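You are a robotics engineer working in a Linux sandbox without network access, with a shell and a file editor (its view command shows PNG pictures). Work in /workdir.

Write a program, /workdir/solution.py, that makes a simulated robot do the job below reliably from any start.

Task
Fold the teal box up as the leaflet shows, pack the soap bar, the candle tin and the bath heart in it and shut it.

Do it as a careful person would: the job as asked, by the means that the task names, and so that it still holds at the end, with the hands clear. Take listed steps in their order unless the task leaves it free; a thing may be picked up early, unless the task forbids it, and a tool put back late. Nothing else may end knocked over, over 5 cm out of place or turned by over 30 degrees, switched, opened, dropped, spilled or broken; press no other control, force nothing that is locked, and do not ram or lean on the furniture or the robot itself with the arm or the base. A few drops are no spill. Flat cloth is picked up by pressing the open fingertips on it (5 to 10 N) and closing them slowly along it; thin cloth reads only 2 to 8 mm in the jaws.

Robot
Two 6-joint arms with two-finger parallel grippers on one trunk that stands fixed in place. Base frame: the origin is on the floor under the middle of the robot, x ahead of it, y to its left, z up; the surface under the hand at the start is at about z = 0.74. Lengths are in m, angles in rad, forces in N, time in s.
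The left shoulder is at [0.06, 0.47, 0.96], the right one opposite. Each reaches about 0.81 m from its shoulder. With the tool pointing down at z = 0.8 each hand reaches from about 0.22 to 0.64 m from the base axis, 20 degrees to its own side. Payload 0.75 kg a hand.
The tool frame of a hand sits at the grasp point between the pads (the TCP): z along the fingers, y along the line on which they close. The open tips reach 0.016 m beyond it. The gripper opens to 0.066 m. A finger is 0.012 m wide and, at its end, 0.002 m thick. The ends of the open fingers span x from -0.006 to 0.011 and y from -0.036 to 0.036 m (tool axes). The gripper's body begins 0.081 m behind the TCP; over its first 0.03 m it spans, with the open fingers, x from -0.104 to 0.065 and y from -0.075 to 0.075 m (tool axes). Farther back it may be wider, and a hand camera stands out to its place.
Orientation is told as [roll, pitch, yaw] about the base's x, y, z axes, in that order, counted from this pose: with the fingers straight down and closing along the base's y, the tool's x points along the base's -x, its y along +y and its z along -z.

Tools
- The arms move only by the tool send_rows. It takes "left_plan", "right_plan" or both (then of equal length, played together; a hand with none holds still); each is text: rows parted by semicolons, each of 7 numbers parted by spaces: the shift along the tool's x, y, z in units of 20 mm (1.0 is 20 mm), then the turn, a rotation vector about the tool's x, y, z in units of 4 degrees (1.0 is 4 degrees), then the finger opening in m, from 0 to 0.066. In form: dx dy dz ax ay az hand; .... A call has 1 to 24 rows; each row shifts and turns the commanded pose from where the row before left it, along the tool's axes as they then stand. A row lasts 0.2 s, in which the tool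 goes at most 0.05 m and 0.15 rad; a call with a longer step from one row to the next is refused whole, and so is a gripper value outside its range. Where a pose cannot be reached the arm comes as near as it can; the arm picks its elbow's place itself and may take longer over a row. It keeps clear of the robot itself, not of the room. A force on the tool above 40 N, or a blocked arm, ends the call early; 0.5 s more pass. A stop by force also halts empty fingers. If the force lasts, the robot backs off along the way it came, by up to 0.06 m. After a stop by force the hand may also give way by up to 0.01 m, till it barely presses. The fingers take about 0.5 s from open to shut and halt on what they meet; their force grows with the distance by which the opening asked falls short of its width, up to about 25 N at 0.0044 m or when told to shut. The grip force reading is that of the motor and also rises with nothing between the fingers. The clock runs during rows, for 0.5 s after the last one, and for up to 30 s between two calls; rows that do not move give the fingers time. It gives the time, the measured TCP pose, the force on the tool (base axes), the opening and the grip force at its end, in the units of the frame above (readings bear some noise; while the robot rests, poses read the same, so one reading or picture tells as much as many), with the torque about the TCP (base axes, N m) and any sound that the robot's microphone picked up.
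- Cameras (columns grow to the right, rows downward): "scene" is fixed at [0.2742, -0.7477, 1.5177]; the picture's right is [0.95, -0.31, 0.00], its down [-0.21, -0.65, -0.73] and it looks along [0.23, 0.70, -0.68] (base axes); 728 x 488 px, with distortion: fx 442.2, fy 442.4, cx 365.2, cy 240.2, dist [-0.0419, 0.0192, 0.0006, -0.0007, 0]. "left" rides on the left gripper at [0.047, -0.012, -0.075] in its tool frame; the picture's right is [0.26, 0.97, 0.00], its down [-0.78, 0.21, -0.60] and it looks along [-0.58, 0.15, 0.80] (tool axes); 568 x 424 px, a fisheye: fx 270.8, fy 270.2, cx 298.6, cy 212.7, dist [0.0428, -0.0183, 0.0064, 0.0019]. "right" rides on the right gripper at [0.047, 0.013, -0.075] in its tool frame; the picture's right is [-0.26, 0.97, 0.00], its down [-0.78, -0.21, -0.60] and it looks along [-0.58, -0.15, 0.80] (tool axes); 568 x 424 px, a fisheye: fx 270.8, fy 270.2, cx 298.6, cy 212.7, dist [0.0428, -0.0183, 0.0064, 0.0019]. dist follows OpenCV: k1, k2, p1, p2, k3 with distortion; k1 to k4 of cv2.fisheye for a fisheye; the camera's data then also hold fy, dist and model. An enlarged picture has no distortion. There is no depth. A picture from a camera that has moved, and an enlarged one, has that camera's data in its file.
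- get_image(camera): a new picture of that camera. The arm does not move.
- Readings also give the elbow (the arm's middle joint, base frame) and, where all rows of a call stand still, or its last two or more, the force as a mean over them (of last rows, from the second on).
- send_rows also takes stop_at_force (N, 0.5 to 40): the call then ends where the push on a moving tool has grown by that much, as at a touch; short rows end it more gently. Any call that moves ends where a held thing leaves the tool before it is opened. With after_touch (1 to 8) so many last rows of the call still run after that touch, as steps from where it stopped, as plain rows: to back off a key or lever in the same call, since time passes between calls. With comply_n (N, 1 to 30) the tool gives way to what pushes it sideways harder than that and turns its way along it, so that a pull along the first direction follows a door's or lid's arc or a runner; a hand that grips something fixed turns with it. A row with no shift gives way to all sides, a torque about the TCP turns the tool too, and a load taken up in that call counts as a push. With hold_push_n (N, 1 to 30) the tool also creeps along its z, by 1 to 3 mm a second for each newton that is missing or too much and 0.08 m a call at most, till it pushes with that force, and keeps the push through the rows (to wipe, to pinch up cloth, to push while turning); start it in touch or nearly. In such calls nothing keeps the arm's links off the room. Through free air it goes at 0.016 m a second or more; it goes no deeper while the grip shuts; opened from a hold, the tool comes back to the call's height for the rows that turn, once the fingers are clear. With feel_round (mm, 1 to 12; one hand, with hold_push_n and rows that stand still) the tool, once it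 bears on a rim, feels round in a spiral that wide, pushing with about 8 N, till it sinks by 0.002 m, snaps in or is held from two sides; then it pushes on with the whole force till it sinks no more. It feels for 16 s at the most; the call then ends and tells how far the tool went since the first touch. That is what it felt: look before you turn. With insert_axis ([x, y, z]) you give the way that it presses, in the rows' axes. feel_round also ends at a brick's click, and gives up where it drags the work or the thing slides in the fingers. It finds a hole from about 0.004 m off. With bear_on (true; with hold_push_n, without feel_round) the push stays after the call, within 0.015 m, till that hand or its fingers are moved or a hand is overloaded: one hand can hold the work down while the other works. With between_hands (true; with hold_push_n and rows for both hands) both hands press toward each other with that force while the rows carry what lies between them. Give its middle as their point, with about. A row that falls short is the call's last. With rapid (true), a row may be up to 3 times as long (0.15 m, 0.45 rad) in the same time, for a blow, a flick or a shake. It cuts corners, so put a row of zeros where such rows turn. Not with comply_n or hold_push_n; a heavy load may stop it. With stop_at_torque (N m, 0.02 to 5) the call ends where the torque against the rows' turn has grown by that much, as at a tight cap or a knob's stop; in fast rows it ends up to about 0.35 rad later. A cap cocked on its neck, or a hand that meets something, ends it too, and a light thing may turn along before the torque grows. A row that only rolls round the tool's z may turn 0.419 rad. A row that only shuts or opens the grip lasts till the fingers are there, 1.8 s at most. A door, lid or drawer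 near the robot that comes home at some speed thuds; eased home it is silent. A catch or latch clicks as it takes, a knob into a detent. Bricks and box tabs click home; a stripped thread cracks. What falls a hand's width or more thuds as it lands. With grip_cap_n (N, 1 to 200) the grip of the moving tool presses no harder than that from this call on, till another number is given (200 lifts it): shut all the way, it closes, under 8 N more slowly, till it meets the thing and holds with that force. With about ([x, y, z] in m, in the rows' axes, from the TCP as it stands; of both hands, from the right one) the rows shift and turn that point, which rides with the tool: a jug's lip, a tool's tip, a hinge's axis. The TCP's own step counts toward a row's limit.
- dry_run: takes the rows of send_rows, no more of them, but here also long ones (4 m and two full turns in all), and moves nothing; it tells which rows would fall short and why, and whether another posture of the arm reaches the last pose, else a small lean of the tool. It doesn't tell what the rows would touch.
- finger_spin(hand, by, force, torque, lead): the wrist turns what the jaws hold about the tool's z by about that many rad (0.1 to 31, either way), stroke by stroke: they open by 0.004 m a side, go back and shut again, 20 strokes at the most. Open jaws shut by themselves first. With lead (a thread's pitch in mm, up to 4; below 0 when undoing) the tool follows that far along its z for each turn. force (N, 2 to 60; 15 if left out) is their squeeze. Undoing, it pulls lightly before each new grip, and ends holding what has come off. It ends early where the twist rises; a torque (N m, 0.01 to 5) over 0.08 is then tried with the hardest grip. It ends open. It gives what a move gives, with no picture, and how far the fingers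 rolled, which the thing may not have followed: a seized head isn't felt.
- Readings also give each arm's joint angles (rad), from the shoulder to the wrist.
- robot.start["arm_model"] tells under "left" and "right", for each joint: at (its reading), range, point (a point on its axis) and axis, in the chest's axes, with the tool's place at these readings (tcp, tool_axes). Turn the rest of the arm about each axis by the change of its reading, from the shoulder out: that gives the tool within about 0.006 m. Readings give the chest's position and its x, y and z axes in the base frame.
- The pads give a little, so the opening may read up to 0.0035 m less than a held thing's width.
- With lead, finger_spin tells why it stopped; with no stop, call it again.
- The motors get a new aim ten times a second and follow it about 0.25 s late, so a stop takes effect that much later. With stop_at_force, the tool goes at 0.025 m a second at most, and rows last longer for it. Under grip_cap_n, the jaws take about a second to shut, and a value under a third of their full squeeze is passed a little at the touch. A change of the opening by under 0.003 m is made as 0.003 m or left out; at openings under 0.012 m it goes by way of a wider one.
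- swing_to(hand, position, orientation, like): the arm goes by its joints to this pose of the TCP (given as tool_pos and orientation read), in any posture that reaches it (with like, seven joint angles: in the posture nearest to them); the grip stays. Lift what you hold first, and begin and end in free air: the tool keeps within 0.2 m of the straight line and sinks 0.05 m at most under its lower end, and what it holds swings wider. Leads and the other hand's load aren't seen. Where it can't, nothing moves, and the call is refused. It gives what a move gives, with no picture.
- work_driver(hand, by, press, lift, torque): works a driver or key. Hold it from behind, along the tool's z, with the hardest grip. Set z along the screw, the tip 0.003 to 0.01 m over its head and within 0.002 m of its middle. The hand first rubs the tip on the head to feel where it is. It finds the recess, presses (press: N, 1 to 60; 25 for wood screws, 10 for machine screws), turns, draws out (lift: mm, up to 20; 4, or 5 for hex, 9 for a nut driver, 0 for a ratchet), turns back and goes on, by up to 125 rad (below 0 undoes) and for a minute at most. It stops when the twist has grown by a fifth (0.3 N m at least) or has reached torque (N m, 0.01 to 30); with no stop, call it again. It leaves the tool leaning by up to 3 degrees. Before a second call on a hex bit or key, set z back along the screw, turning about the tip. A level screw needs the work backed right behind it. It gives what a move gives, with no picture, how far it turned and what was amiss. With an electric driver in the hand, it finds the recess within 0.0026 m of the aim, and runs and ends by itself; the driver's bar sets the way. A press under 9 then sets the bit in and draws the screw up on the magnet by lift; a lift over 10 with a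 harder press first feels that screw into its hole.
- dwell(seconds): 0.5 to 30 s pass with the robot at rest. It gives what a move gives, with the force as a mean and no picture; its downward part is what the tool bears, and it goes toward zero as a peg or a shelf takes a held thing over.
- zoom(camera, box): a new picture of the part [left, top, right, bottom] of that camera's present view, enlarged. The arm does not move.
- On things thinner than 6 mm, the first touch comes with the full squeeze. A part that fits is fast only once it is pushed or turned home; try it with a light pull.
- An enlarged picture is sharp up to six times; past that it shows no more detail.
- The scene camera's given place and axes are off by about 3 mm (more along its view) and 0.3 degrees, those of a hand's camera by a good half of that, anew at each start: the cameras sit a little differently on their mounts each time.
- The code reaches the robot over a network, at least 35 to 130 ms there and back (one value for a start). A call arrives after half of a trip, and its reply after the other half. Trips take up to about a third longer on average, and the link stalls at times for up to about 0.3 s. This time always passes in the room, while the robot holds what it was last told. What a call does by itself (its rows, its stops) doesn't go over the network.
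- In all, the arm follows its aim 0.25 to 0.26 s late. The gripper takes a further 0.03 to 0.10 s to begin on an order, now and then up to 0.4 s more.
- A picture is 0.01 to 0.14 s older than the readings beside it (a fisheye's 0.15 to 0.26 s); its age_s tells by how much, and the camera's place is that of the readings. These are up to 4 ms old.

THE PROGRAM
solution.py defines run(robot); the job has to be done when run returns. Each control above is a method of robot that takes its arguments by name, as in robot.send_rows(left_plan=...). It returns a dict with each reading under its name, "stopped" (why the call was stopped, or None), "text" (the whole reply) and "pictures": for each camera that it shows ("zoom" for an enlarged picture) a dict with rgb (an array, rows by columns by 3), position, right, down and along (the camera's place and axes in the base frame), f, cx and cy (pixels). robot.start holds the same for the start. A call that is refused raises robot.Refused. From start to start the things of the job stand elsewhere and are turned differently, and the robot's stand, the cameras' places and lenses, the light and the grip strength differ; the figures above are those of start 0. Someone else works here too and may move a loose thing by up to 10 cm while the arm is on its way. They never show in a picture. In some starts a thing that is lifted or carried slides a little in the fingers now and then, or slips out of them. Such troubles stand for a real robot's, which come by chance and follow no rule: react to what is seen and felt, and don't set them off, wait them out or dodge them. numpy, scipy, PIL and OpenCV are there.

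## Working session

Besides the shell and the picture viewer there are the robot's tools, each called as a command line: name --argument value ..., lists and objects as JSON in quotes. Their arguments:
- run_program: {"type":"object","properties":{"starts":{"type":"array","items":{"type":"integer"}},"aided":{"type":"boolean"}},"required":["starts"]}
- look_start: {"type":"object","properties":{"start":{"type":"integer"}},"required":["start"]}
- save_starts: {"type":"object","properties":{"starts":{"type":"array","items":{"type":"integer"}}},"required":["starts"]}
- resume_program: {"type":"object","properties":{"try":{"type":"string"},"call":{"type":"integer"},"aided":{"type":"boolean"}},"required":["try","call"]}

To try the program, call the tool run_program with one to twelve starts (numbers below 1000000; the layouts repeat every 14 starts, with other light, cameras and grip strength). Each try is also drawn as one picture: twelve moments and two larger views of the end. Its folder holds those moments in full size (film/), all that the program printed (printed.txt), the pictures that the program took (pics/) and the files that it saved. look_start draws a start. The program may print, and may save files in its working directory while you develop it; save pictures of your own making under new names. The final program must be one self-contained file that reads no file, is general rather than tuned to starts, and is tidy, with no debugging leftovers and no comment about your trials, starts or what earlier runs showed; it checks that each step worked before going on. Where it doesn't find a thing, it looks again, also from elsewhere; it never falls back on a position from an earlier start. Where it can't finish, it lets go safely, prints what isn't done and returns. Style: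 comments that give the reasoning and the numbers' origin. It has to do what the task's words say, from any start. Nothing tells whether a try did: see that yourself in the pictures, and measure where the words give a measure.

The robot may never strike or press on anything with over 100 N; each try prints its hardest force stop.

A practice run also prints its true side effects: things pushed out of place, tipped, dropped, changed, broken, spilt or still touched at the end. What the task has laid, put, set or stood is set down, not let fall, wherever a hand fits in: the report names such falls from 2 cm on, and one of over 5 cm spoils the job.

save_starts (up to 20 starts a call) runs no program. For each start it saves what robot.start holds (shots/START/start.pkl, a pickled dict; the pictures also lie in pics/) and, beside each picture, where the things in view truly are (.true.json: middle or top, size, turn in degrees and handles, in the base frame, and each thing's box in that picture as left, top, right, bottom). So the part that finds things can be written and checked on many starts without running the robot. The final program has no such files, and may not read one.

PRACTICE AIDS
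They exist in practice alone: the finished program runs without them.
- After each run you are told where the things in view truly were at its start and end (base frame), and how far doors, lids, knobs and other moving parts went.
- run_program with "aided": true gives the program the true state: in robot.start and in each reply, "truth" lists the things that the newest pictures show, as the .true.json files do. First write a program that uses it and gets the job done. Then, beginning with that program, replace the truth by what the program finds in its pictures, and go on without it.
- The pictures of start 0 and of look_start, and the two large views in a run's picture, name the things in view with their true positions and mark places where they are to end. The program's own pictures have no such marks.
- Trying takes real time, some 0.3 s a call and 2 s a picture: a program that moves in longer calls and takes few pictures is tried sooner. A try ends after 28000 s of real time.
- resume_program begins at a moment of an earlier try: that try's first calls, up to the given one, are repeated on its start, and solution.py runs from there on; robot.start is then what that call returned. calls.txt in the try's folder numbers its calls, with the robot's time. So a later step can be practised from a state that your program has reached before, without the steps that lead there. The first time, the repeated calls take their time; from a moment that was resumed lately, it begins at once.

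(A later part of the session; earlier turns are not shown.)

run_program --starts '[0,1,2,5,6,7,9,11]' --aided true

```text
start 0: the program ran to its end; ended at 854 s after 438 calls; force stops 0; side effects: none; picture: runs/053_start0/film.png
truly, at the start (base frame, m): teal box middle [0.484, 0.045, 0.741], turned 160.0 degrees; soap bar middle [0.57, 0.464, 0.752], turned -30.0 degrees; teal box inside top [0.484, 0.044, 0.743], turned 160.0 degrees; candle tin middle [0.568, -0.456, 0.753], turned -98.0 degrees; bath heart middle [0.492, 0.314, 0.751], turned 144.0 degrees; teal box right front ear middle [0.419, 0.194, 0.741], turned to -0.0 degrees (shut 90.0, open 0.0); teal box right side middle [0.379, 0.083, 0.741], turned to 0.0 degrees (shut 90.0, open 0.0); teal box front wall middle [0.524, 0.156, 0.741], turned to -0.0 degrees (shut 90.0, open 0.0); teal box wall top middle [0.534, 0.183, 0.741], turned to -0.0 degrees (shut 90.0, open 0.0); teal box right back ear middle [0.339, -0.026, 0.741], turned to 0.0 degrees (shut 90.0, open 0.0); teal box inner wall middle [0.544, 0.209, 0.741], turned to 0.0 degrees (shut 90.0, open 0.0); teal box right lid wing middle [0.309, -0.139, 0.741], turned to 0.0 degrees (shut 90.0, open 0.0); teal box back wall middle [0.444, -0.065, 0.741], turned to -0.0 degrees (shut 90.0, open 0.0); teal box lid middle [0.406, -0.17, 0.741], turned to 0.0 degrees (shut 90.0, open 0.0); teal box left front ear middle [0.63, 0.118, 0.741], turned to -0.0 degrees (shut 90.0, open 0.0); teal box left side middle [0.59, 0.007, 0.741], turned to 0.0 degrees (shut 90.0, open 0.0)
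truly, at the end (base frame, m): teal box middle [0.374, 0.018, 0.742], turned 180.0 degrees; soap bar middle [0.57, 0.464, 0.752], turned -30.0 degrees; teal box inside top [0.374, 0.016, 0.743], turned 180.0 degrees; candle tin middle [0.568, -0.456, 0.753], turned -98.0 degrees; bath heart middle [0.518, 0.345, 0.751], turned 141.0 degrees; teal box wall top middle [0.374, 0.106, 0.793], turned to 80.7 degrees (shut 90.0, open 0.0); teal box front wall middle [0.374, 0.11, 0.767], turned to 89.5 degrees (shut 90.0, open 0.0); teal box inner wall middle [0.374, 0.102, 0.768], turned to 98.4 degrees (shut 90.0, open 0.0); teal box right lid wing middle [0.291, -0.215, 0.761], turned to 90.2 degrees (shut 90.0, open 0.0); teal box lid flap middle [0.372, -0.319, 0.742], turned to 0.1 degrees (shut 90.0, open 0.0); teal box lid middle [0.373, -0.211, 0.741], turned to 0.0 degrees (shut 90.0, open 0.0); teal box left lid wing middle [0.475, -0.215, 0.742], turned to 0.1 degrees (shut 90.0, open 0.0); teal box right side middle [0.287, 0.018, 0.767], turned to 89.9 degrees (shut 90.0, open 0.0); teal box back wall middle [0.373, -0.099, 0.742], turned to -0.0 degrees (shut 90.0, open 0.0); teal box left side middle [0.46, 0.017, 0.767], turned to 90.1 degrees (shut 90.0, open 0.0); teal box right back ear middle [0.315, -0.069, 0.767], turned to 92.4 degrees (shut 90.0, open 0.0)
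truly, parts that move: teal box right front ear turns from 90 (shut) to 0 (open) degrees: -0 at the start, -66.8 to 172 on the way, 89.6 at the end; teal box right side turns from 90 (shut) to 0 (open) degrees: 0 at the start, 0 to 157.3 on the way, 89.9 at the end; teal box front wall turns from 90 (shut) to 0 (open) degrees: -0 at the start, -0.1 to 90.8 on the way, 89.5 at the end; teal box wall top turns from 90 (shut) to 0 (open) degrees: -0 at the start, -0.1 to 95.4 on the way, 80.7 at the end; teal box right back ear turns from 90 (shut) to 0 (open) degrees: 0 at the start, -66.7 to 172 on the way, 92.4 at the end; teal box inner wall turns from 90 (shut) to 0 (open) degrees: 0 at the start, 0 to 109.2 on the way, 98.4 at the end; teal box right lid wing turns from 90 (shut) to 0 (open) degrees: 0 at the start, 0 to 172 on the way, 90.2 at the end; teal box back wall turns from 90 (shut) to 0 (open) degrees: -0 at the start, -1.7 to -0 on the way, -0 at the end
Giving up: could not fold the wingL.
Not done: fold the wingL, fold the flap, raise the back wall, pack the soap bar, pack the candle tin, pack the bath heart, shut the lid

start 1: the program ran to its end; ended at 913 s after 476 calls; force stops 0; side effects: none; picture: runs/053_start1/film.png
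truly, at the start (base frame, m): teal box middle [0.387, 0.162, 0.741], turned -168.0 degrees; soap bar middle [0.552, 0.415, 0.752], turned 126.0 degrees; teal box inside top [0.387, 0.16, 0.743], turned -168.0 degrees; candle tin middle [0.442, -0.313, 0.753], turned 90.0 degrees; bath heart middle [0.461, 0.416, 0.751], turned -27.0 degrees; teal box inner wall middle [0.35, 0.332, 0.741], turned to 0.0 degrees (shut 90.0, open 0.0); teal box wall top middle [0.356, 0.304, 0.741], turned to -0.0 degrees (shut 90.0, open 0.0); teal box front wall middle [0.362, 0.276, 0.741], turned to -0.0 degrees (shut 90.0, open 0.0); teal box left front ear middle [0.471, 0.3, 0.741], turned to -0.0 degrees (shut 90.0, open 0.0); teal box right back ear middle [0.302, 0.024, 0.741], turned to 0.0 degrees (shut 90.0, open 0.0); teal box back wall middle [0.412, 0.047, 0.741], turned to -0.0 degrees (shut 90.0, open 0.0); teal box right lid wing middle [0.337, -0.087, 0.741], turned to 0.0 degrees (shut 90.0, open 0.0); teal box lid middle [0.436, -0.062, 0.741], turned to 0.0 degrees (shut 90.0, open 0.0); teal box right front ear middle [0.252, 0.253, 0.741], turned to -0.0 degrees (shut 90.0, open 0.0); teal box right side middle [0.277, 0.138, 0.741], turned to 0.0 degrees (shut 90.0, open 0.0); teal box left side middle [0.497, 0.186, 0.741], turned to 0.0 degrees (shut 90.0, open 0.0)
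truly, at the end (base frame, m): teal box middle [0.383, 0.043, 0.741], turned 179.0 degrees; soap bar middle [0.552, 0.415, 0.752], turned 126.0 degrees; teal box inside top [0.383, 0.041, 0.743], turned 179.0 degrees; candle tin middle [0.543, -0.379, 0.753], turned 90.0 degrees; bath heart middle [0.417, 0.463, 0.751], turned -27.0 degrees; teal box lid flap middle [0.377, -0.202, 0.918], turned to 63.2 degrees (shut 90.0, open 0.0); teal box wall top middle [0.385, 0.131, 0.792], turned to 94.1 degrees (shut 90.0, open 0.0); teal box front wall middle [0.385, 0.134, 0.767], turned to 89.5 degrees (shut 90.0, open 0.0); teal box inner wall middle [0.385, 0.127, 0.767], turned to 85.1 degrees (shut 90.0, open 0.0); teal box right side middle [0.296, 0.045, 0.767], turned to 90.0 degrees (shut 90.0, open 0.0); teal box left side middle [0.468, 0.04, 0.767], turned to 91.3 degrees (shut 90.0, open 0.0); teal box lid middle [0.378, -0.149, 0.836], turned to 7.2 degrees (shut 90.0, open 0.0); teal box right lid wing middle [0.296, -0.135, 0.852], turned to 87.7 degrees (shut 90.0, open 0.0); teal box left lid wing middle [0.46, -0.139, 0.852], turned to 90.6 degrees (shut 90.0, open 0.0); teal box right back ear middle [0.323, -0.043, 0.767], turned to 92.5 degrees (shut 90.0, open 0.0); teal box left back ear middle [0.438, -0.048, 0.766], turned to 89.0 degrees (shut 90.0, open 0.0)
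truly, parts that move: teal box inner wall turns from 90 (shut) to 0 (open) degrees: 0 at the start, 0 to 109.2 on the way, 85.1 at the end; teal box wall top turns from 90 (shut) to 0 (open) degrees: -0 at the start, -0.4 to 97.3 on the way, 94.1 at the end; teal box front wall turns from 90 (shut) to 0 (open) degrees: -0 at the start, -0.1 to 90.6 on the way, 89.5 at the end; teal box left front ear turns from 90 (shut) to 0 (open) degrees: -0 at the start, -71.1 to 172 on the way, 89.6 at the end; teal box right back ear turns from 90 (shut) to 0 (open) degrees: 0 at the start, -57.3 to 172 on the way, 92.5 at the end; teal box back wall turns from 90 (shut) to 0 (open) degrees: -0 at the start, -0.1 to 90.5 on the way, 38.9 at the end; teal box right lid wing turns from 90 (shut) to 0 (open) degrees: 0 at the start, 0 to 167.9 on the way, 87.7 at the end; teal box lid turns from 90 (shut) to 0 (open) degrees: 0 at the start, -1.3 to 21 on the way, 7.2 at the end
Backing off: the soap bar is not where it was.
Backing off: the soap bar is not where it was.
Backing off: the soap bar is not where it was.
Backing off: the soap bar is not where it was.
Backing off: the soap bar is not where it was.
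Backing off: the soap bar is not where it was.
Backing off: the soap bar is not where it was.
Giving up: could not pack the soap bar.
Not done: pack the soap bar, pack the candle tin, pack the bath heart, shut the lid

start 2: the program ran to its end; ended at 1004 s after 530 calls; force stops 0; side effects: none; picture: runs/053_start2/film.png
truly, at the start (base frame, m): teal box middle [0.418, -0.001, 0.741], turned 170.0 degrees; soap bar middle [0.474, 0.287, 0.752], turned -82.0 degrees; teal box inside top [0.417, -0.003, 0.743], turned 170.0 degrees; candle tin middle [0.499, -0.472, 0.753], turned -91.0 degrees; bath heart middle [0.566, 0.275, 0.751], turned -69.0 degrees; teal box right back ear middle [0.287, -0.096, 0.741], turned to 0.0 degrees (shut 90.0, open 0.0); teal box back wall middle [0.397, -0.117, 0.741], turned to -0.0 degrees (shut 90.0, open 0.0); teal box right lid wing middle [0.276, -0.212, 0.741], turned to 0.0 degrees (shut 90.0, open 0.0); teal box right front ear middle [0.328, 0.134, 0.741], turned to -0.0 degrees (shut 90.0, open 0.0); teal box lid middle [0.377, -0.227, 0.741], turned to 0.0 degrees (shut 90.0, open 0.0); teal box front wall middle [0.438, 0.114, 0.741], turned to -0.0 degrees (shut 90.0, open 0.0); teal box wall top middle [0.443, 0.143, 0.741], turned to -0.0 degrees (shut 90.0, open 0.0); teal box right side middle [0.307, 0.019, 0.741], turned to 0.0 degrees (shut 90.0, open 0.0); teal box inner wall middle [0.448, 0.171, 0.741], turned to 0.0 degrees (shut 90.0, open 0.0); teal box left back ear middle [0.507, -0.136, 0.741], turned to 0.0 degrees (shut 90.0, open 0.0); teal box left lid wing middle [0.477, -0.248, 0.741], turned to 0.0 degrees (shut 90.0, open 0.0)
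truly, at the end (base frame, m): teal box wall top middle [0.367, 0.137, 0.792], turned to 94.3 degrees (shut 90.0, open 0.0); teal box lid flap middle [0.367, 0.129, 0.772], turned to 87.3 degrees (shut 90.0, open 0.0); teal box front wall middle [0.367, 0.14, 0.767], turned to 89.5 degrees (shut 90.0, open 0.0); teal box inner wall middle [0.367, 0.133, 0.767], turned to 84.9 degrees (shut 90.0, open 0.0); teal box lid middle [0.365, 0.041, 0.793], turned to 92.3 degrees (shut 90.0, open 0.0); teal box right lid wing middle [0.282, 0.047, 0.773], turned to 89.0 degrees (shut 90.0, open 0.0); teal box right side middle [0.278, 0.051, 0.767], turned to 89.8 degrees (shut 90.0, open 0.0); teal box left side middle [0.451, 0.046, 0.767], turned to 91.4 degrees (shut 90.0, open 0.0); teal box back wall middle [0.362, -0.044, 0.767], turned to 87.5 degrees (shut 90.0, open 0.0)
truly, parts that move: teal box right back ear turns from 90 (shut) to 0 (open) degrees: 0 at the start, -49.8 to 172 on the way, 89.4 at the end; teal box back wall turns from 90 (shut) to 0 (open) degrees: -0 at the start, -1.2 to 90.5 on the way, 87.5 at the end; teal box right lid wing turns from 90 (shut) to 0 (open) degrees: 0 at the start, 0 to 172 on the way, 89 at the end; teal box right front ear turns from 90 (shut) to 0 (open) degrees: -0 at the start, -49.8 to 172 on the way, 89.6 at the end; teal box lid turns from 90 (shut) to 0 (open) degrees: 0 at the start, -0.2 to 92.3 on the way, 92.3 at the end; teal box front wall turns from 90 (shut) to 0 (open) degrees: -0 at the start, -0.1 to 90.6 on the way, 89.5 at the end; teal box wall top turns from 90 (shut) to 0 (open) degrees: -0 at the start, -0 to 97.5 on the way, 94.3 at the end; teal box right side turns from 90 (shut) to 0 (open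) degrees: 0 at the start, 0 to 152.3 on the way, 89.8 at the end
Backing off: the box is not where it was.
Backing off: the box is not where it was.
The box is folded, packed and shut.

start 5: the program ran to its end; ended at 291 s after 218 calls; force stops 0; side effects: none; picture: runs/053_start5/film.png
truly, at the start (base frame, m): teal box middle [0.282, 0.0, 0.741], turned 153.0 degrees; soap bar middle [0.232, 0.289, 0.752], turned -63.0 degrees; teal box inside top [0.281, -0.002, 0.743], turned 153.0 degrees; candle tin middle [0.378, -0.512, 0.753], turned 132.0 degrees; bath heart middle [0.402, 0.317, 0.751], turned 137.0 degrees; teal box inner wall middle [0.362, 0.155, 0.741], turned to -0.0 degrees (shut 90.0, open 0.0); teal box wall top middle [0.349, 0.129, 0.741], turned to -0.0 degrees (shut 90.0, open 0.0); teal box left back ear middle [0.327, -0.156, 0.741], turned to 0.0 degrees (shut 90.0, open 0.0); teal box front wall middle [0.336, 0.104, 0.741], turned to -0.0 degrees (shut 90.0, open 0.0); teal box left side middle [0.381, -0.052, 0.741], turned to 0.0 degrees (shut 90.0, open 0.0); teal box back wall middle [0.227, -0.104, 0.741], turned to -0.0 degrees (shut 90.0, open 0.0); teal box right front ear middle [0.236, 0.156, 0.741], turned to -0.0 degrees (shut 90.0, open 0.0); teal box left front ear middle [0.435, 0.052, 0.741], turned to -0.0 degrees (shut 90.0, open 0.0); teal box left lid wing middle [0.265, -0.254, 0.741], turned to 0.0 degrees (shut 90.0, open 0.0); teal box lid middle [0.176, -0.204, 0.741], turned to 0.0 degrees (shut 90.0, open 0.0); leaflet middle [0.62, 0.036, 0.873], turned -80.0 degrees
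truly, at the end (base frame, m): teal box middle [0.282, 0.0, 0.741], turned 153.0 degrees; soap bar middle [0.232, 0.289, 0.752], turned -63.0 degrees; teal box inside top [0.281, -0.002, 0.743], turned 153.0 degrees; candle tin middle [0.378, -0.512, 0.753], turned 132.0 degrees; bath heart middle [0.402, 0.317, 0.751], turned 137.0 degrees; teal box inner wall middle [0.362, 0.155, 0.741], turned to -0.0 degrees (shut 90.0, open 0.0); teal box wall top middle [0.349, 0.129, 0.741], turned to -0.0 degrees (shut 90.0, open 0.0); teal box front wall middle [0.336, 0.104, 0.741], turned to -0.0 degrees (shut 90.0, open 0.0); teal box left lid wing middle [0.265, -0.254, 0.741], turned to 0.0 degrees (shut 90.0, open 0.0); teal box left back ear middle [0.327, -0.156, 0.741], turned to 0.0 degrees (shut 90.0, open 0.0); teal box right front ear middle [0.236, 0.156, 0.741], turned to -0.0 degrees (shut 90.0, open 0.0); teal box left front ear middle [0.435, 0.052, 0.741], turned to -0.0 degrees (shut 90.0, open 0.0); teal box lid middle [0.176, -0.204, 0.741], turned to 0.0 degrees (shut 90.0, open 0.0); teal box back wall middle [0.227, -0.104, 0.741], turned to -0.0 degrees (shut 90.0, open 0.0); teal box left side middle [0.381, -0.052, 0.741], turned to 0.0 degrees (shut 90.0, open 0.0); leaflet middle [0.62, 0.036, 0.873], turned -80.0 degrees
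truly, parts that move: teal box inner wall turns from 90 (shut) to 0 (open) degrees: -0 at the start, -0 to -0 on the way, -0 at the end; teal box wall top turns from 90 (shut) to 0 (open) degrees: -0 at the start, -0 to -0 on the way, -0 at the end; teal box left back ear turns from 90 (shut) to 0 (open) degrees: 0 at the start, 0 to 0 on the way, 0 at the end; teal box front wall turns from 90 (shut) to 0 (open) degrees: -0 at the start, -0 to -0 on the way, -0 at the end; teal box left side turns from 90 (shut) to 0 (open) degrees: 0 at the start, 0 to 0 on the way, 0 at the end; teal box back wall turns from 90 (shut) to 0 (open) degrees: -0 at the start, -0 to -0 on the way, -0 at the end; teal box right front ear turns from 90 (shut) to 0 (open) degrees: -0 at the start, -0 to -0 on the way, -0 at the end; teal box left front ear turns from 90 (shut) to 0 (open) degrees: -0 at the start, -0 to -0 on the way, -0 at the end
Giving up: could not fold the sideL.
Not done: fold the sideL, fold the sideR, fold the back earL, fold the back earR, fold the front earL, fold the front earR, roll the front wall, fold the wingR, fold the wingL, fold the flap, raise the back wall, pack the soap bar, pack the candle tin, pack the bath heart, shut the lid

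start 6: the program ran to its end; ended at 887 s after 471 calls; force stops 0; side effects: none; picture: runs/053_start6/film.png
truly, at the start (base frame, m): teal box middle [0.327, 0.05, 0.741], turned 176.0 degrees; soap bar middle [0.234, 0.406, 0.752], turned -56.0 degrees; teal box inside top [0.327, 0.049, 0.743], turned 176.0 degrees; candle tin middle [0.408, -0.341, 0.753], turned 153.0 degrees; bath heart middle [0.516, 0.257, 0.751], turned -151.0 degrees; teal box back wall middle [0.318, -0.067, 0.741], turned to -0.0 degrees (shut 90.0, open 0.0); teal box left back ear middle [0.43, -0.074, 0.741], turned to 0.0 degrees (shut 90.0, open 0.0); teal box lid middle [0.311, -0.178, 0.741], turned to 0.0 degrees (shut 90.0, open 0.0); teal box right back ear middle [0.207, -0.058, 0.741], turned to 0.0 degrees (shut 90.0, open 0.0); teal box left lid wing middle [0.412, -0.189, 0.741], turned to 0.0 degrees (shut 90.0, open 0.0); teal box left side middle [0.439, 0.043, 0.741], turned to 0.0 degrees (shut 90.0, open 0.0); teal box inner wall middle [0.339, 0.225, 0.741], turned to 0.0 degrees (shut 90.0, open 0.0); teal box right lid wing middle [0.209, -0.174, 0.741], turned to 0.0 degrees (shut 90.0, open 0.0); teal box wall top middle [0.337, 0.196, 0.741], turned to -0.0 degrees (shut 90.0, open 0.0); teal box right side middle [0.215, 0.058, 0.741], turned to 0.0 degrees (shut 90.0, open 0.0); teal box front wall middle [0.335, 0.167, 0.741], turned to -0.0 degrees (shut 90.0, open 0.0)
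truly, at the end (base frame, m): teal box middle [0.381, 0.036, 0.742], turned 179.0 degrees; soap bar middle [0.234, 0.406, 0.752], turned -56.0 degrees; teal box inside top [0.381, 0.034, 0.743], turned 179.0 degrees; candle tin middle [0.548, -0.378, 0.753], turned 154.0 degrees; bath heart middle [0.532, 0.288, 0.751], turned -151.0 degrees; teal box lid flap middle [0.375, -0.219, 0.908], turned to 64.1 degrees (shut 90.0, open 0.0); teal box wall top middle [0.383, 0.125, 0.792], turned to 94.9 degrees (shut 90.0, open 0.0); teal box front wall middle [0.383, 0.128, 0.767], turned to 89.5 degrees (shut 90.0, open 0.0); teal box inner wall middle [0.383, 0.121, 0.767], turned to 84.3 degrees (shut 90.0, open 0.0); teal box right side middle [0.295, 0.038, 0.767], turned to 91.5 degrees (shut 90.0, open 0.0); teal box left side middle [0.467, 0.034, 0.767], turned to 90.4 degrees (shut 90.0, open 0.0); teal box lid middle [0.377, -0.161, 0.83], turned to 5.9 degrees (shut 90.0, open 0.0); teal box right lid wing middle [0.295, -0.148, 0.847], turned to 89.9 degrees (shut 90.0, open 0.0); teal box left lid wing middle [0.459, -0.152, 0.847], turned to 90.4 degrees (shut 90.0, open 0.0); teal box right back ear middle [0.322, -0.05, 0.766], turned to 91.4 degrees (shut 90.0, open 0.0); teal box left back ear middle [0.437, -0.054, 0.767], turned to 88.6 degrees (shut 90.0, open 0.0)
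truly, parts that move: teal box back wall turns from 90 (shut) to 0 (open) degrees: -0 at the start, -0.8 to 44.4 on the way, 36.2 at the end; teal box left back ear turns from 90 (shut) to 0 (open) degrees: 0 at the start, -74.8 to 169.1 on the way, 88.6 at the end; teal box lid turns from 90 (shut) to 0 (open) degrees: 0 at the start, -1.5 to 19.6 on the way, 5.9 at the end; teal box right back ear turns from 90 (shut) to 0 (open) degrees: 0 at the start, -67.1 to 172 on the way, 91.4 at the end; teal box left lid wing turns from 90 (shut) to 0 (open) degrees: 0 at the start, 0 to 172 on the way, 90.4 at the end; teal box left side turns from 90 (shut) to 0 (open) degrees: 0 at the start, 0 to 159.8 on the way, 90.4 at the end; teal box inner wall turns from 90 (shut) to 0 (open) degrees: 0 at the start, 0 to 109.1 on the way, 84.3 at the end; teal box right lid wing turns from 90 (shut) to 0 (open) degrees: 0 at the start, 0 to 172 on the way, 89.9 at the end
Backing off: the soap bar is not where it was.
Backing off: the soap bar is not where it was.
Backing off: the soap bar is not where it was.
Backing off: the soap bar is not where it was.
Backing off: the soap bar is not where it was.
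Backing off: the soap bar is not where it was.
Backing off: the soap bar is not where it was.
Giving up: could not pack the soap bar.
Not done: pack the soap bar, pack the candle tin, pack the bath heart, shut the lid

start 7: the program ran to its end; ended at 858 s after 416 calls; force stops 4, the hardest at 41 N; side effects: none; picture: runs/053_start7/film.png
truly, at the start (base frame, m): teal box middle [0.377, 0.031, 0.741], turned 171.0 degrees; soap bar middle [0.629, 0.256, 0.752], turned -62.0 degrees; teal box inside top [0.377, 0.03, 0.743], turned 171.0 degrees; candle tin middle [0.544, -0.276, 0.753], turned -43.0 degrees; bath heart middle [0.403, 0.335, 0.751], turned -8.0 degrees; teal box back wall middle [0.36, -0.085, 0.741], turned to -0.0 degrees (shut 90.0, open 0.0); teal box right back ear middle [0.249, -0.067, 0.741], turned to 0.0 degrees (shut 90.0, open 0.0); teal box lid middle [0.343, -0.195, 0.741], turned to 0.0 degrees (shut 90.0, open 0.0); teal box right lid wing middle [0.241, -0.183, 0.741], turned to 0.0 degrees (shut 90.0, open 0.0); teal box left back ear middle [0.47, -0.101, 0.741], turned to 0.0 degrees (shut 90.0, open 0.0); teal box inner wall middle [0.404, 0.204, 0.741], turned to 0.0 degrees (shut 90.0, open 0.0); teal box left lid wing middle [0.443, -0.214, 0.741], turned to 0.0 degrees (shut 90.0, open 0.0); teal box wall top middle [0.4, 0.176, 0.741], turned to -0.0 degrees (shut 90.0, open 0.0); teal box right side middle [0.267, 0.048, 0.741], turned to 0.0 degrees (shut 90.0, open 0.0); teal box right front ear middle [0.285, 0.165, 0.741], turned to -0.0 degrees (shut 90.0, open 0.0); teal box front wall middle [0.395, 0.147, 0.741], turned to -0.0 degrees (shut 90.0, open 0.0)
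truly, at the end (base frame, m): teal box middle [0.39, 0.0, 0.742], turned 174.0 degrees; soap bar middle [0.629, 0.256, 0.752], turned -62.0 degrees; teal box inside top [0.39, -0.002, 0.743], turned 174.0 degrees; candle tin middle [0.581, -0.343, 0.753], turned -43.0 degrees; bath heart middle [0.38, 0.371, 0.751], turned -20.0 degrees; teal box inner wall middle [0.399, 0.098, 0.798], turned to 70.0 degrees (shut 90.0, open 0.0); teal box wall top middle [0.402, 0.122, 0.786], turned to 37.2 degrees (shut 90.0, open 0.0); teal box lid flap middle [0.357, -0.336, 0.742], turned to 0.8 degrees (shut 90.0, open 0.0); teal box lid middle [0.368, -0.229, 0.741], turned to -0.0 degrees (shut 90.0, open 0.0); teal box right front ear middle [0.34, 0.092, 0.768], turned to 92.4 degrees (shut 90.0, open 0.0); teal box front wall middle [0.4, 0.106, 0.762], turned to 52.6 degrees (shut 90.0, open 0.0); teal box right lid wing middle [0.266, -0.222, 0.742], turned to 0.5 degrees (shut 90.0, open 0.0); teal box left lid wing middle [0.469, -0.242, 0.742], turned to 0.4 degrees (shut 90.0, open 0.0); teal box left front ear middle [0.456, 0.083, 0.768], turned to 88.2 degrees (shut 90.0, open 0.0); teal box back wall middle [0.378, -0.117, 0.742], turned to 0.0 degrees (shut 90.0, open 0.0); teal box right back ear middle [0.323, -0.082, 0.768], turned to 91.6 degrees (shut 90.0, open 0.0)
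truly, parts that move: teal box back wall turns from 90 (shut) to 0 (open) degrees: -0 at the start, -1.4 to 0.5 on the way, 0 at the end; teal box right back ear turns from 90 (shut) to 0 (open) degrees: 0 at the start, -73.3 to 172 on the way, 91.6 at the end; teal box lid turns from 90 (shut) to 0 (open) degrees: 0 at the start, -0.4 to 0.8 on the way, -0 at the end; teal box right lid wing turns from 90 (shut) to 0 (open) degrees: 0 at the start, 0 to 0.5 on the way, 0.5 at the end; teal box left back ear turns from 90 (shut) to 0 (open) degrees: 0 at the start, -72.7 to 172 on the way, 90.2 at the end; teal box inner wall turns from 90 (shut) to 0 (open) degrees: 0 at the start, -0.1 to 129.7 on the way, 70 at the end; teal box left lid wing turns from 90 (shut) to 0 (open) degrees: 0 at the start, 0 to 0.4 on the way, 0.4 at the end; teal box wall top turns from 90 (shut) to 0 (open) degrees: -0 at the start, -0 to 69.8 on the way, 37.2 at the end
Backing off: stopped in row 13 (left hand): the force on the tool passed its limit at 40 N (the readings are from after the stop); the commanded pose is now the measured one.
Backing off: stopped in row 2 (left hand): the force on the tool passed its limit at 40 N (the readings are from after the stop); the commanded pose is now the measured one.
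Backing off: stopped in row 13 (left hand): the force on the tool passed its limit at 40 N (the readings are from after the stop); the commanded pose is now the measured one.
Backing off: stopped in row 2 (left hand): the force on the tool passed its limit at 41 N (the readings are from after the stop); the commanded pose is now the measured one.
Giving up: could not roll the front wall.
Not done: roll the front wall, fold the wingR, fold the wingL, fold the flap, raise the back wall, pack the soap bar, pack the candle tin, pack the bath heart, shut the lid

start 9: the program ran to its end; ended at 1495 s after 764 calls; force stops 1, the hardest at 45 N; side effects: none; picture: runs/053_start9/film.png
truly, at the start (base frame, m): teal box middle [0.431, -0.029, 0.741], turned 168.0 degrees; soap bar middle [0.351, 0.316, 0.752], turned 31.0 degrees; teal box inside top [0.431, -0.031, 0.743], turned 168.0 degrees; candle tin middle [0.647, -0.351, 0.753], turned -170.0 degrees; bath heart middle [0.288, 0.165, 0.751], turned 108.0 degrees; teal box right back ear middle [0.298, -0.12, 0.741], turned to 0.0 degrees (shut 90.0, open 0.0); teal box back wall middle [0.407, -0.144, 0.741], turned to -0.0 degrees (shut 90.0, open 0.0); teal box right side middle [0.322, -0.006, 0.741], turned to 0.0 degrees (shut 90.0, open 0.0); teal box right lid wing middle [0.284, -0.236, 0.741], turned to 0.0 degrees (shut 90.0, open 0.0); teal box lid middle [0.384, -0.254, 0.741], turned to 0.0 degrees (shut 90.0, open 0.0); teal box left back ear middle [0.517, -0.167, 0.741], turned to 0.0 degrees (shut 90.0, open 0.0); teal box left lid wing middle [0.483, -0.278, 0.741], turned to 0.0 degrees (shut 90.0, open 0.0); teal box right front ear middle [0.346, 0.109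, 0.741], turned to -0.0 degrees (shut 90.0, open 0.0); teal box left side middle [0.541, -0.053, 0.741], turned to 0.0 degrees (shut 90.0, open 0.0); teal box lid flap middle [0.362, -0.359, 0.741], turned to 0.0 degrees (shut 90.0, open 0.0); teal box front wall middle [0.456, 0.085, 0.741], turned to -0.0 degrees (shut 90.0, open 0.0)
truly, at the end (base frame, m): teal box middle [0.326, 0.012, 0.741], turned 145.0 degrees; soap bar middle [0.391, 0.032, 0.755], turned -19.0 degrees; teal box inside top [0.325, 0.01, 0.743], turned 145.0 degrees; candle tin middle [0.324, 0.094, 0.756], turned 161.0 degrees; bath heart middle [0.382, 0.085, 0.756], turned -2.0 degrees; teal box left lid wing middle [0.322, -0.134, 0.868], turned to 93.7 degrees (shut 90.0, open 0.0); teal box lid flap middle [0.249, -0.097, 0.957], turned to 71.1 degrees (shut 90.0, open 0.0); teal box inner wall middle [0.401, 0.118, 0.777], turned to 63.1 degrees (shut 90.0, open 0.0); teal box lid middle [0.245, -0.103, 0.862], turned to 39.0 degrees (shut 90.0, open 0.0); teal box right front ear middle [0.333, 0.12, 0.767], turned to 81.5 degrees (shut 90.0, open 0.0); teal box wall top middle [0.409, 0.129, 0.754], turned to 52.5 degrees (shut 90.0, open 0.0); teal box front wall middle [0.394, 0.107, 0.746], turned to 10.4 degrees (shut 90.0, open 0.0); teal box left front ear middle [0.426, 0.053, 0.767], turned to 83.6 degrees (shut 90.0, open 0.0); teal box right side middle [0.256, 0.061, 0.767], turned to 90.6 degrees (shut 90.0, open 0.0); teal box left back ear middle [0.322, -0.094, 0.767], turned to 89.6 degrees (shut 90.0, open 0.0); teal box right lid wing middle [0.189, -0.04, 0.868], turned to 89.8 degrees (shut 90.0, open 0.0)
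truly, parts that move: teal box right back ear turns from 90 (shut) to 0 (open) degrees: 0 at the start, -68.1 to 172 on the way, 95.7 at the end; teal box back wall turns from 90 (shut) to 0 (open) degrees: -0 at the start, -0.5 to 90.9 on the way, 43.3 at the end; teal box right side turns from 90 (shut) to 0 (open) degrees: 0 at the start, 0 to 157.7 on the way, 90.6 at the end; teal box right lid wing turns from 90 (shut) to 0 (open) degrees: 0 at the start, 0 to 172 on the way, 89.8 at the end; teal box lid turns from 90 (shut) to 0 (open) degrees: 0 at the start, -0.1 to 74.2 on the way, 39 at the end; teal box left back ear turns from 90 (shut) to 0 (open) degrees: 0 at the start, -73.5 to 170.4 on the way, 89.6 at the end; teal box left lid wing turns from 90 (shut) to 0 (open) degrees: 0 at the start, 0 to 172 on the way, 93.7 at the end; teal box right front ear turns from 90 (shut) to 0 (open) degrees: -0 at the start, -68.2 to 172 on the way, 81.5 at the end
Backing off: the box is not where it was.
Backing off: the box is not where it was.
Backing off: the box is not where it was.
Backing off: the box is not where it was.
Backing off: the jaws missed the candle tin.
Backing off: the box is not where it was.
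Backing off: the box is not where it was.
Backing off: the box is not where it was.
Backing off: the box is not where it was.
Backing off: stopped in row 3 (left hand): the force on the tool passed its limit at 45 N (the readings are from after the stop); the commanded pose is now the measured one.
Giving up: the box cannot be made out any more.
Not done: shut the lid

start 11: the program ran to its end; ended at 824 s after 398 calls; force stops 4, the hardest at 44 N; side effects: none; picture: runs/053_start11/film.png
truly, at the start (base frame, m): teal box middle [0.44, -0.056, 0.741], turned -7.0 degrees; soap bar middle [0.328, 0.366, 0.752], turned -107.0 degrees; teal box inside top [0.441, -0.054, 0.743], turned -7.0 degrees; candle tin middle [0.587, -0.309, 0.753], turned 100.0 degrees; bath heart middle [0.482, 0.382, 0.751], turned 118.0 degrees; teal box front wall middle [0.426, -0.172, 0.741], turned to -0.0 degrees (shut 90.0, open 0.0); teal box wall top middle [0.422, -0.201, 0.741], turned to -0.0 degrees (shut 90.0, open 0.0); teal box left front ear middle [0.314, -0.159, 0.741], turned to -0.0 degrees (shut 90.0, open 0.0); teal box inner wall middle [0.418, -0.229, 0.741], turned to 0.0 degrees (shut 90.0, open 0.0); teal box left side middle [0.329, -0.042, 0.741], turned to 0.0 degrees (shut 90.0, open 0.0); teal box right front ear middle [0.537, -0.187, 0.741], turned to -0.0 degrees (shut 90.0, open 0.0); teal box right side middle [0.552, -0.07, 0.741], turned to 0.0 degrees (shut 90.0, open 0.0); teal box left lid wing middle [0.369, 0.188, 0.741], turned to 0.0 degrees (shut 90.0, open 0.0); teal box back wall middle [0.455, 0.06, 0.741], turned to -0.0 degrees (shut 90.0, open 0.0); teal box left back ear middle [0.344, 0.074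, 0.741], turned to 0.0 degrees (shut 90.0, open 0.0); teal box lid middle [0.469, 0.171, 0.741], turned to 0.0 degrees (shut 90.0, open 0.0)
truly, at the end (base frame, m): teal box middle [0.4, -0.024, 0.742], turned 6.0 degrees; soap bar middle [0.332, 0.569, 0.752], turned -107.0 degrees; teal box inside top [0.4, -0.023, 0.743], turned 6.0 degrees; candle tin middle [0.587, -0.309, 0.753], turned 100.0 degrees; bath heart middle [0.561, 0.374, 0.751], turned 118.0 degrees; teal box inner wall middle [0.41, -0.125, 0.798], turned to 74.8 degrees (shut 90.0, open 0.0); teal box wall top middle [0.412, -0.148, 0.785], turned to 29.9 degrees (shut 90.0, open 0.0); teal box left front ear middle [0.351, -0.119, 0.768], turned to 88.2 degrees (shut 90.0, open 0.0); teal box front wall middle [0.411, -0.131, 0.762], turned to 51.3 degrees (shut 90.0, open 0.0); teal box lid flap middle [0.368, 0.311, 0.742], turned to 0.3 degrees (shut 90.0, open 0.0); teal box lid middle [0.378, 0.204, 0.741], turned to 0.0 degrees (shut 90.0, open 0.0); teal box right front ear middle [0.466, -0.107, 0.767], turned to 88.4 degrees (shut 90.0, open 0.0); teal box left lid wing middle [0.276, 0.197, 0.742], turned to 0.7 degrees (shut 90.0, open 0.0); teal box right lid wing middle [0.479, 0.217, 0.742], turned to 0.1 degrees (shut 90.0, open 0.0); teal box left side middle [0.314, -0.033, 0.767], turned to 88.7 degrees (shut 90.0, open 0.0); teal box back wall middle [0.389, 0.092, 0.741], turned to -0.0 degrees (shut 90.0, open 0.0)
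truly, parts that move: teal box front wall turns from 90 (shut) to 0 (open) degrees: -0 at the start, -0.1 to 91.3 on the way, 51.3 at the end; teal box wall top turns from 90 (shut) to 0 (open) degrees: -0 at the start, -0 to 69.8 on the way, 29.9 at the end; teal box left front ear turns from 90 (shut) to 0 (open) degrees: -0 at the start, -71.5 to 172 on the way, 88.2 at the end; teal box inner wall turns from 90 (shut) to 0 (open) degrees: 0 at the start, 0 to 130.4 on the way, 74.8 at the end; teal box left side turns from 90 (shut) to 0 (open) degrees: 0 at the start, 0 to 158.8 on the way, 88.7 at the end; teal box right front ear turns from 90 (shut) to 0 (open) degrees: -0 at the start, -74.5 to 169 on the way, 88.4 at the end; teal box right side turns from 90 (shut) to 0 (open) degrees: 0 at the start, 0 to 159.7 on the way, 89.5 at the end; teal box left lid wing turns from 90 (shut) to 0 (open) degrees: 0 at the start, 0 to 0.7 on the way, 0.7 at the end
Backing off: the box is not where it was.
Backing off: stopped in row 2 (right hand): the force on the tool passed its limit at 40 N (the readings are from after the stop); the commanded pose is now the measured one.
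Backing off: stopped in row 2 (right hand): the force on the tool passed its limit at 42 N (the readings are from after the stop); the commanded pose is now the measured one.
Backing off: stopped in row 4 (right hand): the force on the tool passed its limit at 44 N (the readings are from after the stop); the commanded pose is now the measured one.
Backing off: stopped in row 13 (right hand): the force on the tool passed its limit at 40 N (the readings are from after the stop); the commanded pose is now the measured one.
Giving up: could not roll the front wall.
Not done: roll the front wall, fold the wingL, fold the wingR, fold the flap, raise the back wall, pack the soap bar, pack the candle tin, pack the bath heart, shut the lid
```

```bash
cd /workdir; tail -4 /tmp/fake4/log.txt | cut -c1-150; f() { ./S $@ | sed 's/ e([^)]*)//; s/: stopped in//' | cut -c1-190; }; f 053_start7 170 300; f 053_start11 190 330;  f 053_start9 180 270; f 053_start0 0 0;  f 053_start0 300 400; f 053_start5 0 50
```

```text
    ^^^^^^^^^^^
AttributeError: 'NoneType' object has no attribute 'ignore'

end #232 529 s {}
--- 053_start7
#171 back earR ¦ (382,24,177.6) sR 87/86 beR 94
#186 front earL ¦ (373,21,178.0) feL 88/88
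#201 front earR ¦ (379,21,177.7) feR 93/92
#216 roll front wall front ¦ (380,18,177.6) top 11/0 inner 2/15
#229 roll front wall front ¦ #259 heard: thud ¦ (376,97,142.1) front 50/50 top 59/37 inner 50/74
#261 roll front wall  bath heart ¦ (376,97,142.0) top 55/37 inner 53/74 soap(636,252)e8 candle(580,-343)e1 bath(385,378)e9
#279 roll front wall slide [385.  15. 180.] ¦ (392,33,165.6) top 58/37 inner 53/74 feR 81/88 feL 80/88
#289 roll front wall slide [385.  15. 180.] ¦ (395,24,171.9) top 56/37 inner 55/74 feR 78/88 feL 76/88
#299 roll front wall front ¦ #307 stopped in row 13 (left hand): the force on the tool passed its limit at 40 N  ¦ (395,14,172.1) front 52/52 top 22/36 inner 87/71 feR 78/92 feL 74/88
--- 053_start11
#191 front earR ¦ (358,-19,-0.7) feR 89/89
#206 front earL ¦ (364,-20,-1.2) feL 93/92
#221 roll front wall front ¦ (364,-19,-0.9) top 19/0 inner -2/18
#234 roll front wall front ¦ (362,-5,2.1) front 54/52 top 19/36 inner 94/75
#269 roll front wall front ¦ #278 stopped in row 2 (right hand): the force on the tool passed its limit at 40 N  ¦ (358,9,0.5) front 53/52 top 12/35 inner 97/72 feR 81/89
#285 roll front wall front ¦ #294 stopped in row 2 (right hand): the force on the tool passed its limit at 42 N  ¦ (355,26,-1.1) front 55/52 top -12/35 inner 102/71 feR 78/89
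#301 roll front wall slide [385. -15.  -0.] ¦ (380,-14,-1.1) top -12/35 inner 99/71 feR 72/89 candle(582,-304)e7 soap(325,570)e7 bath(548,371)e13
#313 roll front wall front ¦ #322 stopped in row 4 (right hand): the force on the tool passed its limit at 44 N  ¦ (380,3,-2.4) front 53/53 top 8/35 inner 100/70 feR 76/89 feL 83/92
#329 roll front wall front ¦ #337 stopped in row 13 (right hand): the force on the tool passed its limit at 40 N  ¦ (381,16,-3.8) front 55/53 top 16/34 inner 87/69 feR 75/89 feL 84/92
--- 053_start9
#194 back earR ¦ (387,20,179.7) beR 94
#209 front earL ¦ (377,17,180.2) feL 90/90
#224 front earR ¦ (383,18,179.9) feR 92/93
#239 roll front wall front ¦ (388,6,180.1) top 13/0 inner -2/17
#252 roll front wall front ¦ (390,7,179.2) front 91/90 top 80/70 inner 97/108
--- 053_start0
#0 ¦ leaflet 670,71,8 ¦ (487,48,160.6) soap(575,467)e5 bath(494,314)e2 candle(576,-453)e9
--- 053_start0
#311 wingR ¦ (385,6,181.3) wR -4/0
#325 wingR ¦ (387,7,181.4) wR 13/19
#339 wingR ¦ (381,16,182.6) wR 93/90
#352 wingL ¦ (383,16,182.1) wL 1/0
#364 wingL ¦ (383,16,181.8) wL 1/0
#376 wingL ¦ (382,17,181.4) wL 1/0
#388 wingL ¦ (382,18,181.0) wL 1/0
#400 wingL ¦ (381,18,180.6) wL 2/0
--- 053_start5
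#0 ¦ leaflet 529,24,11 ¦ (279,4,153.5) candle(379,-508)e5 bath(397,316)e5
#26 sideL find_gifts ¦ (281,3,153.1)
#45 sideL find_gifts ¦ (281,3,153.1)
```

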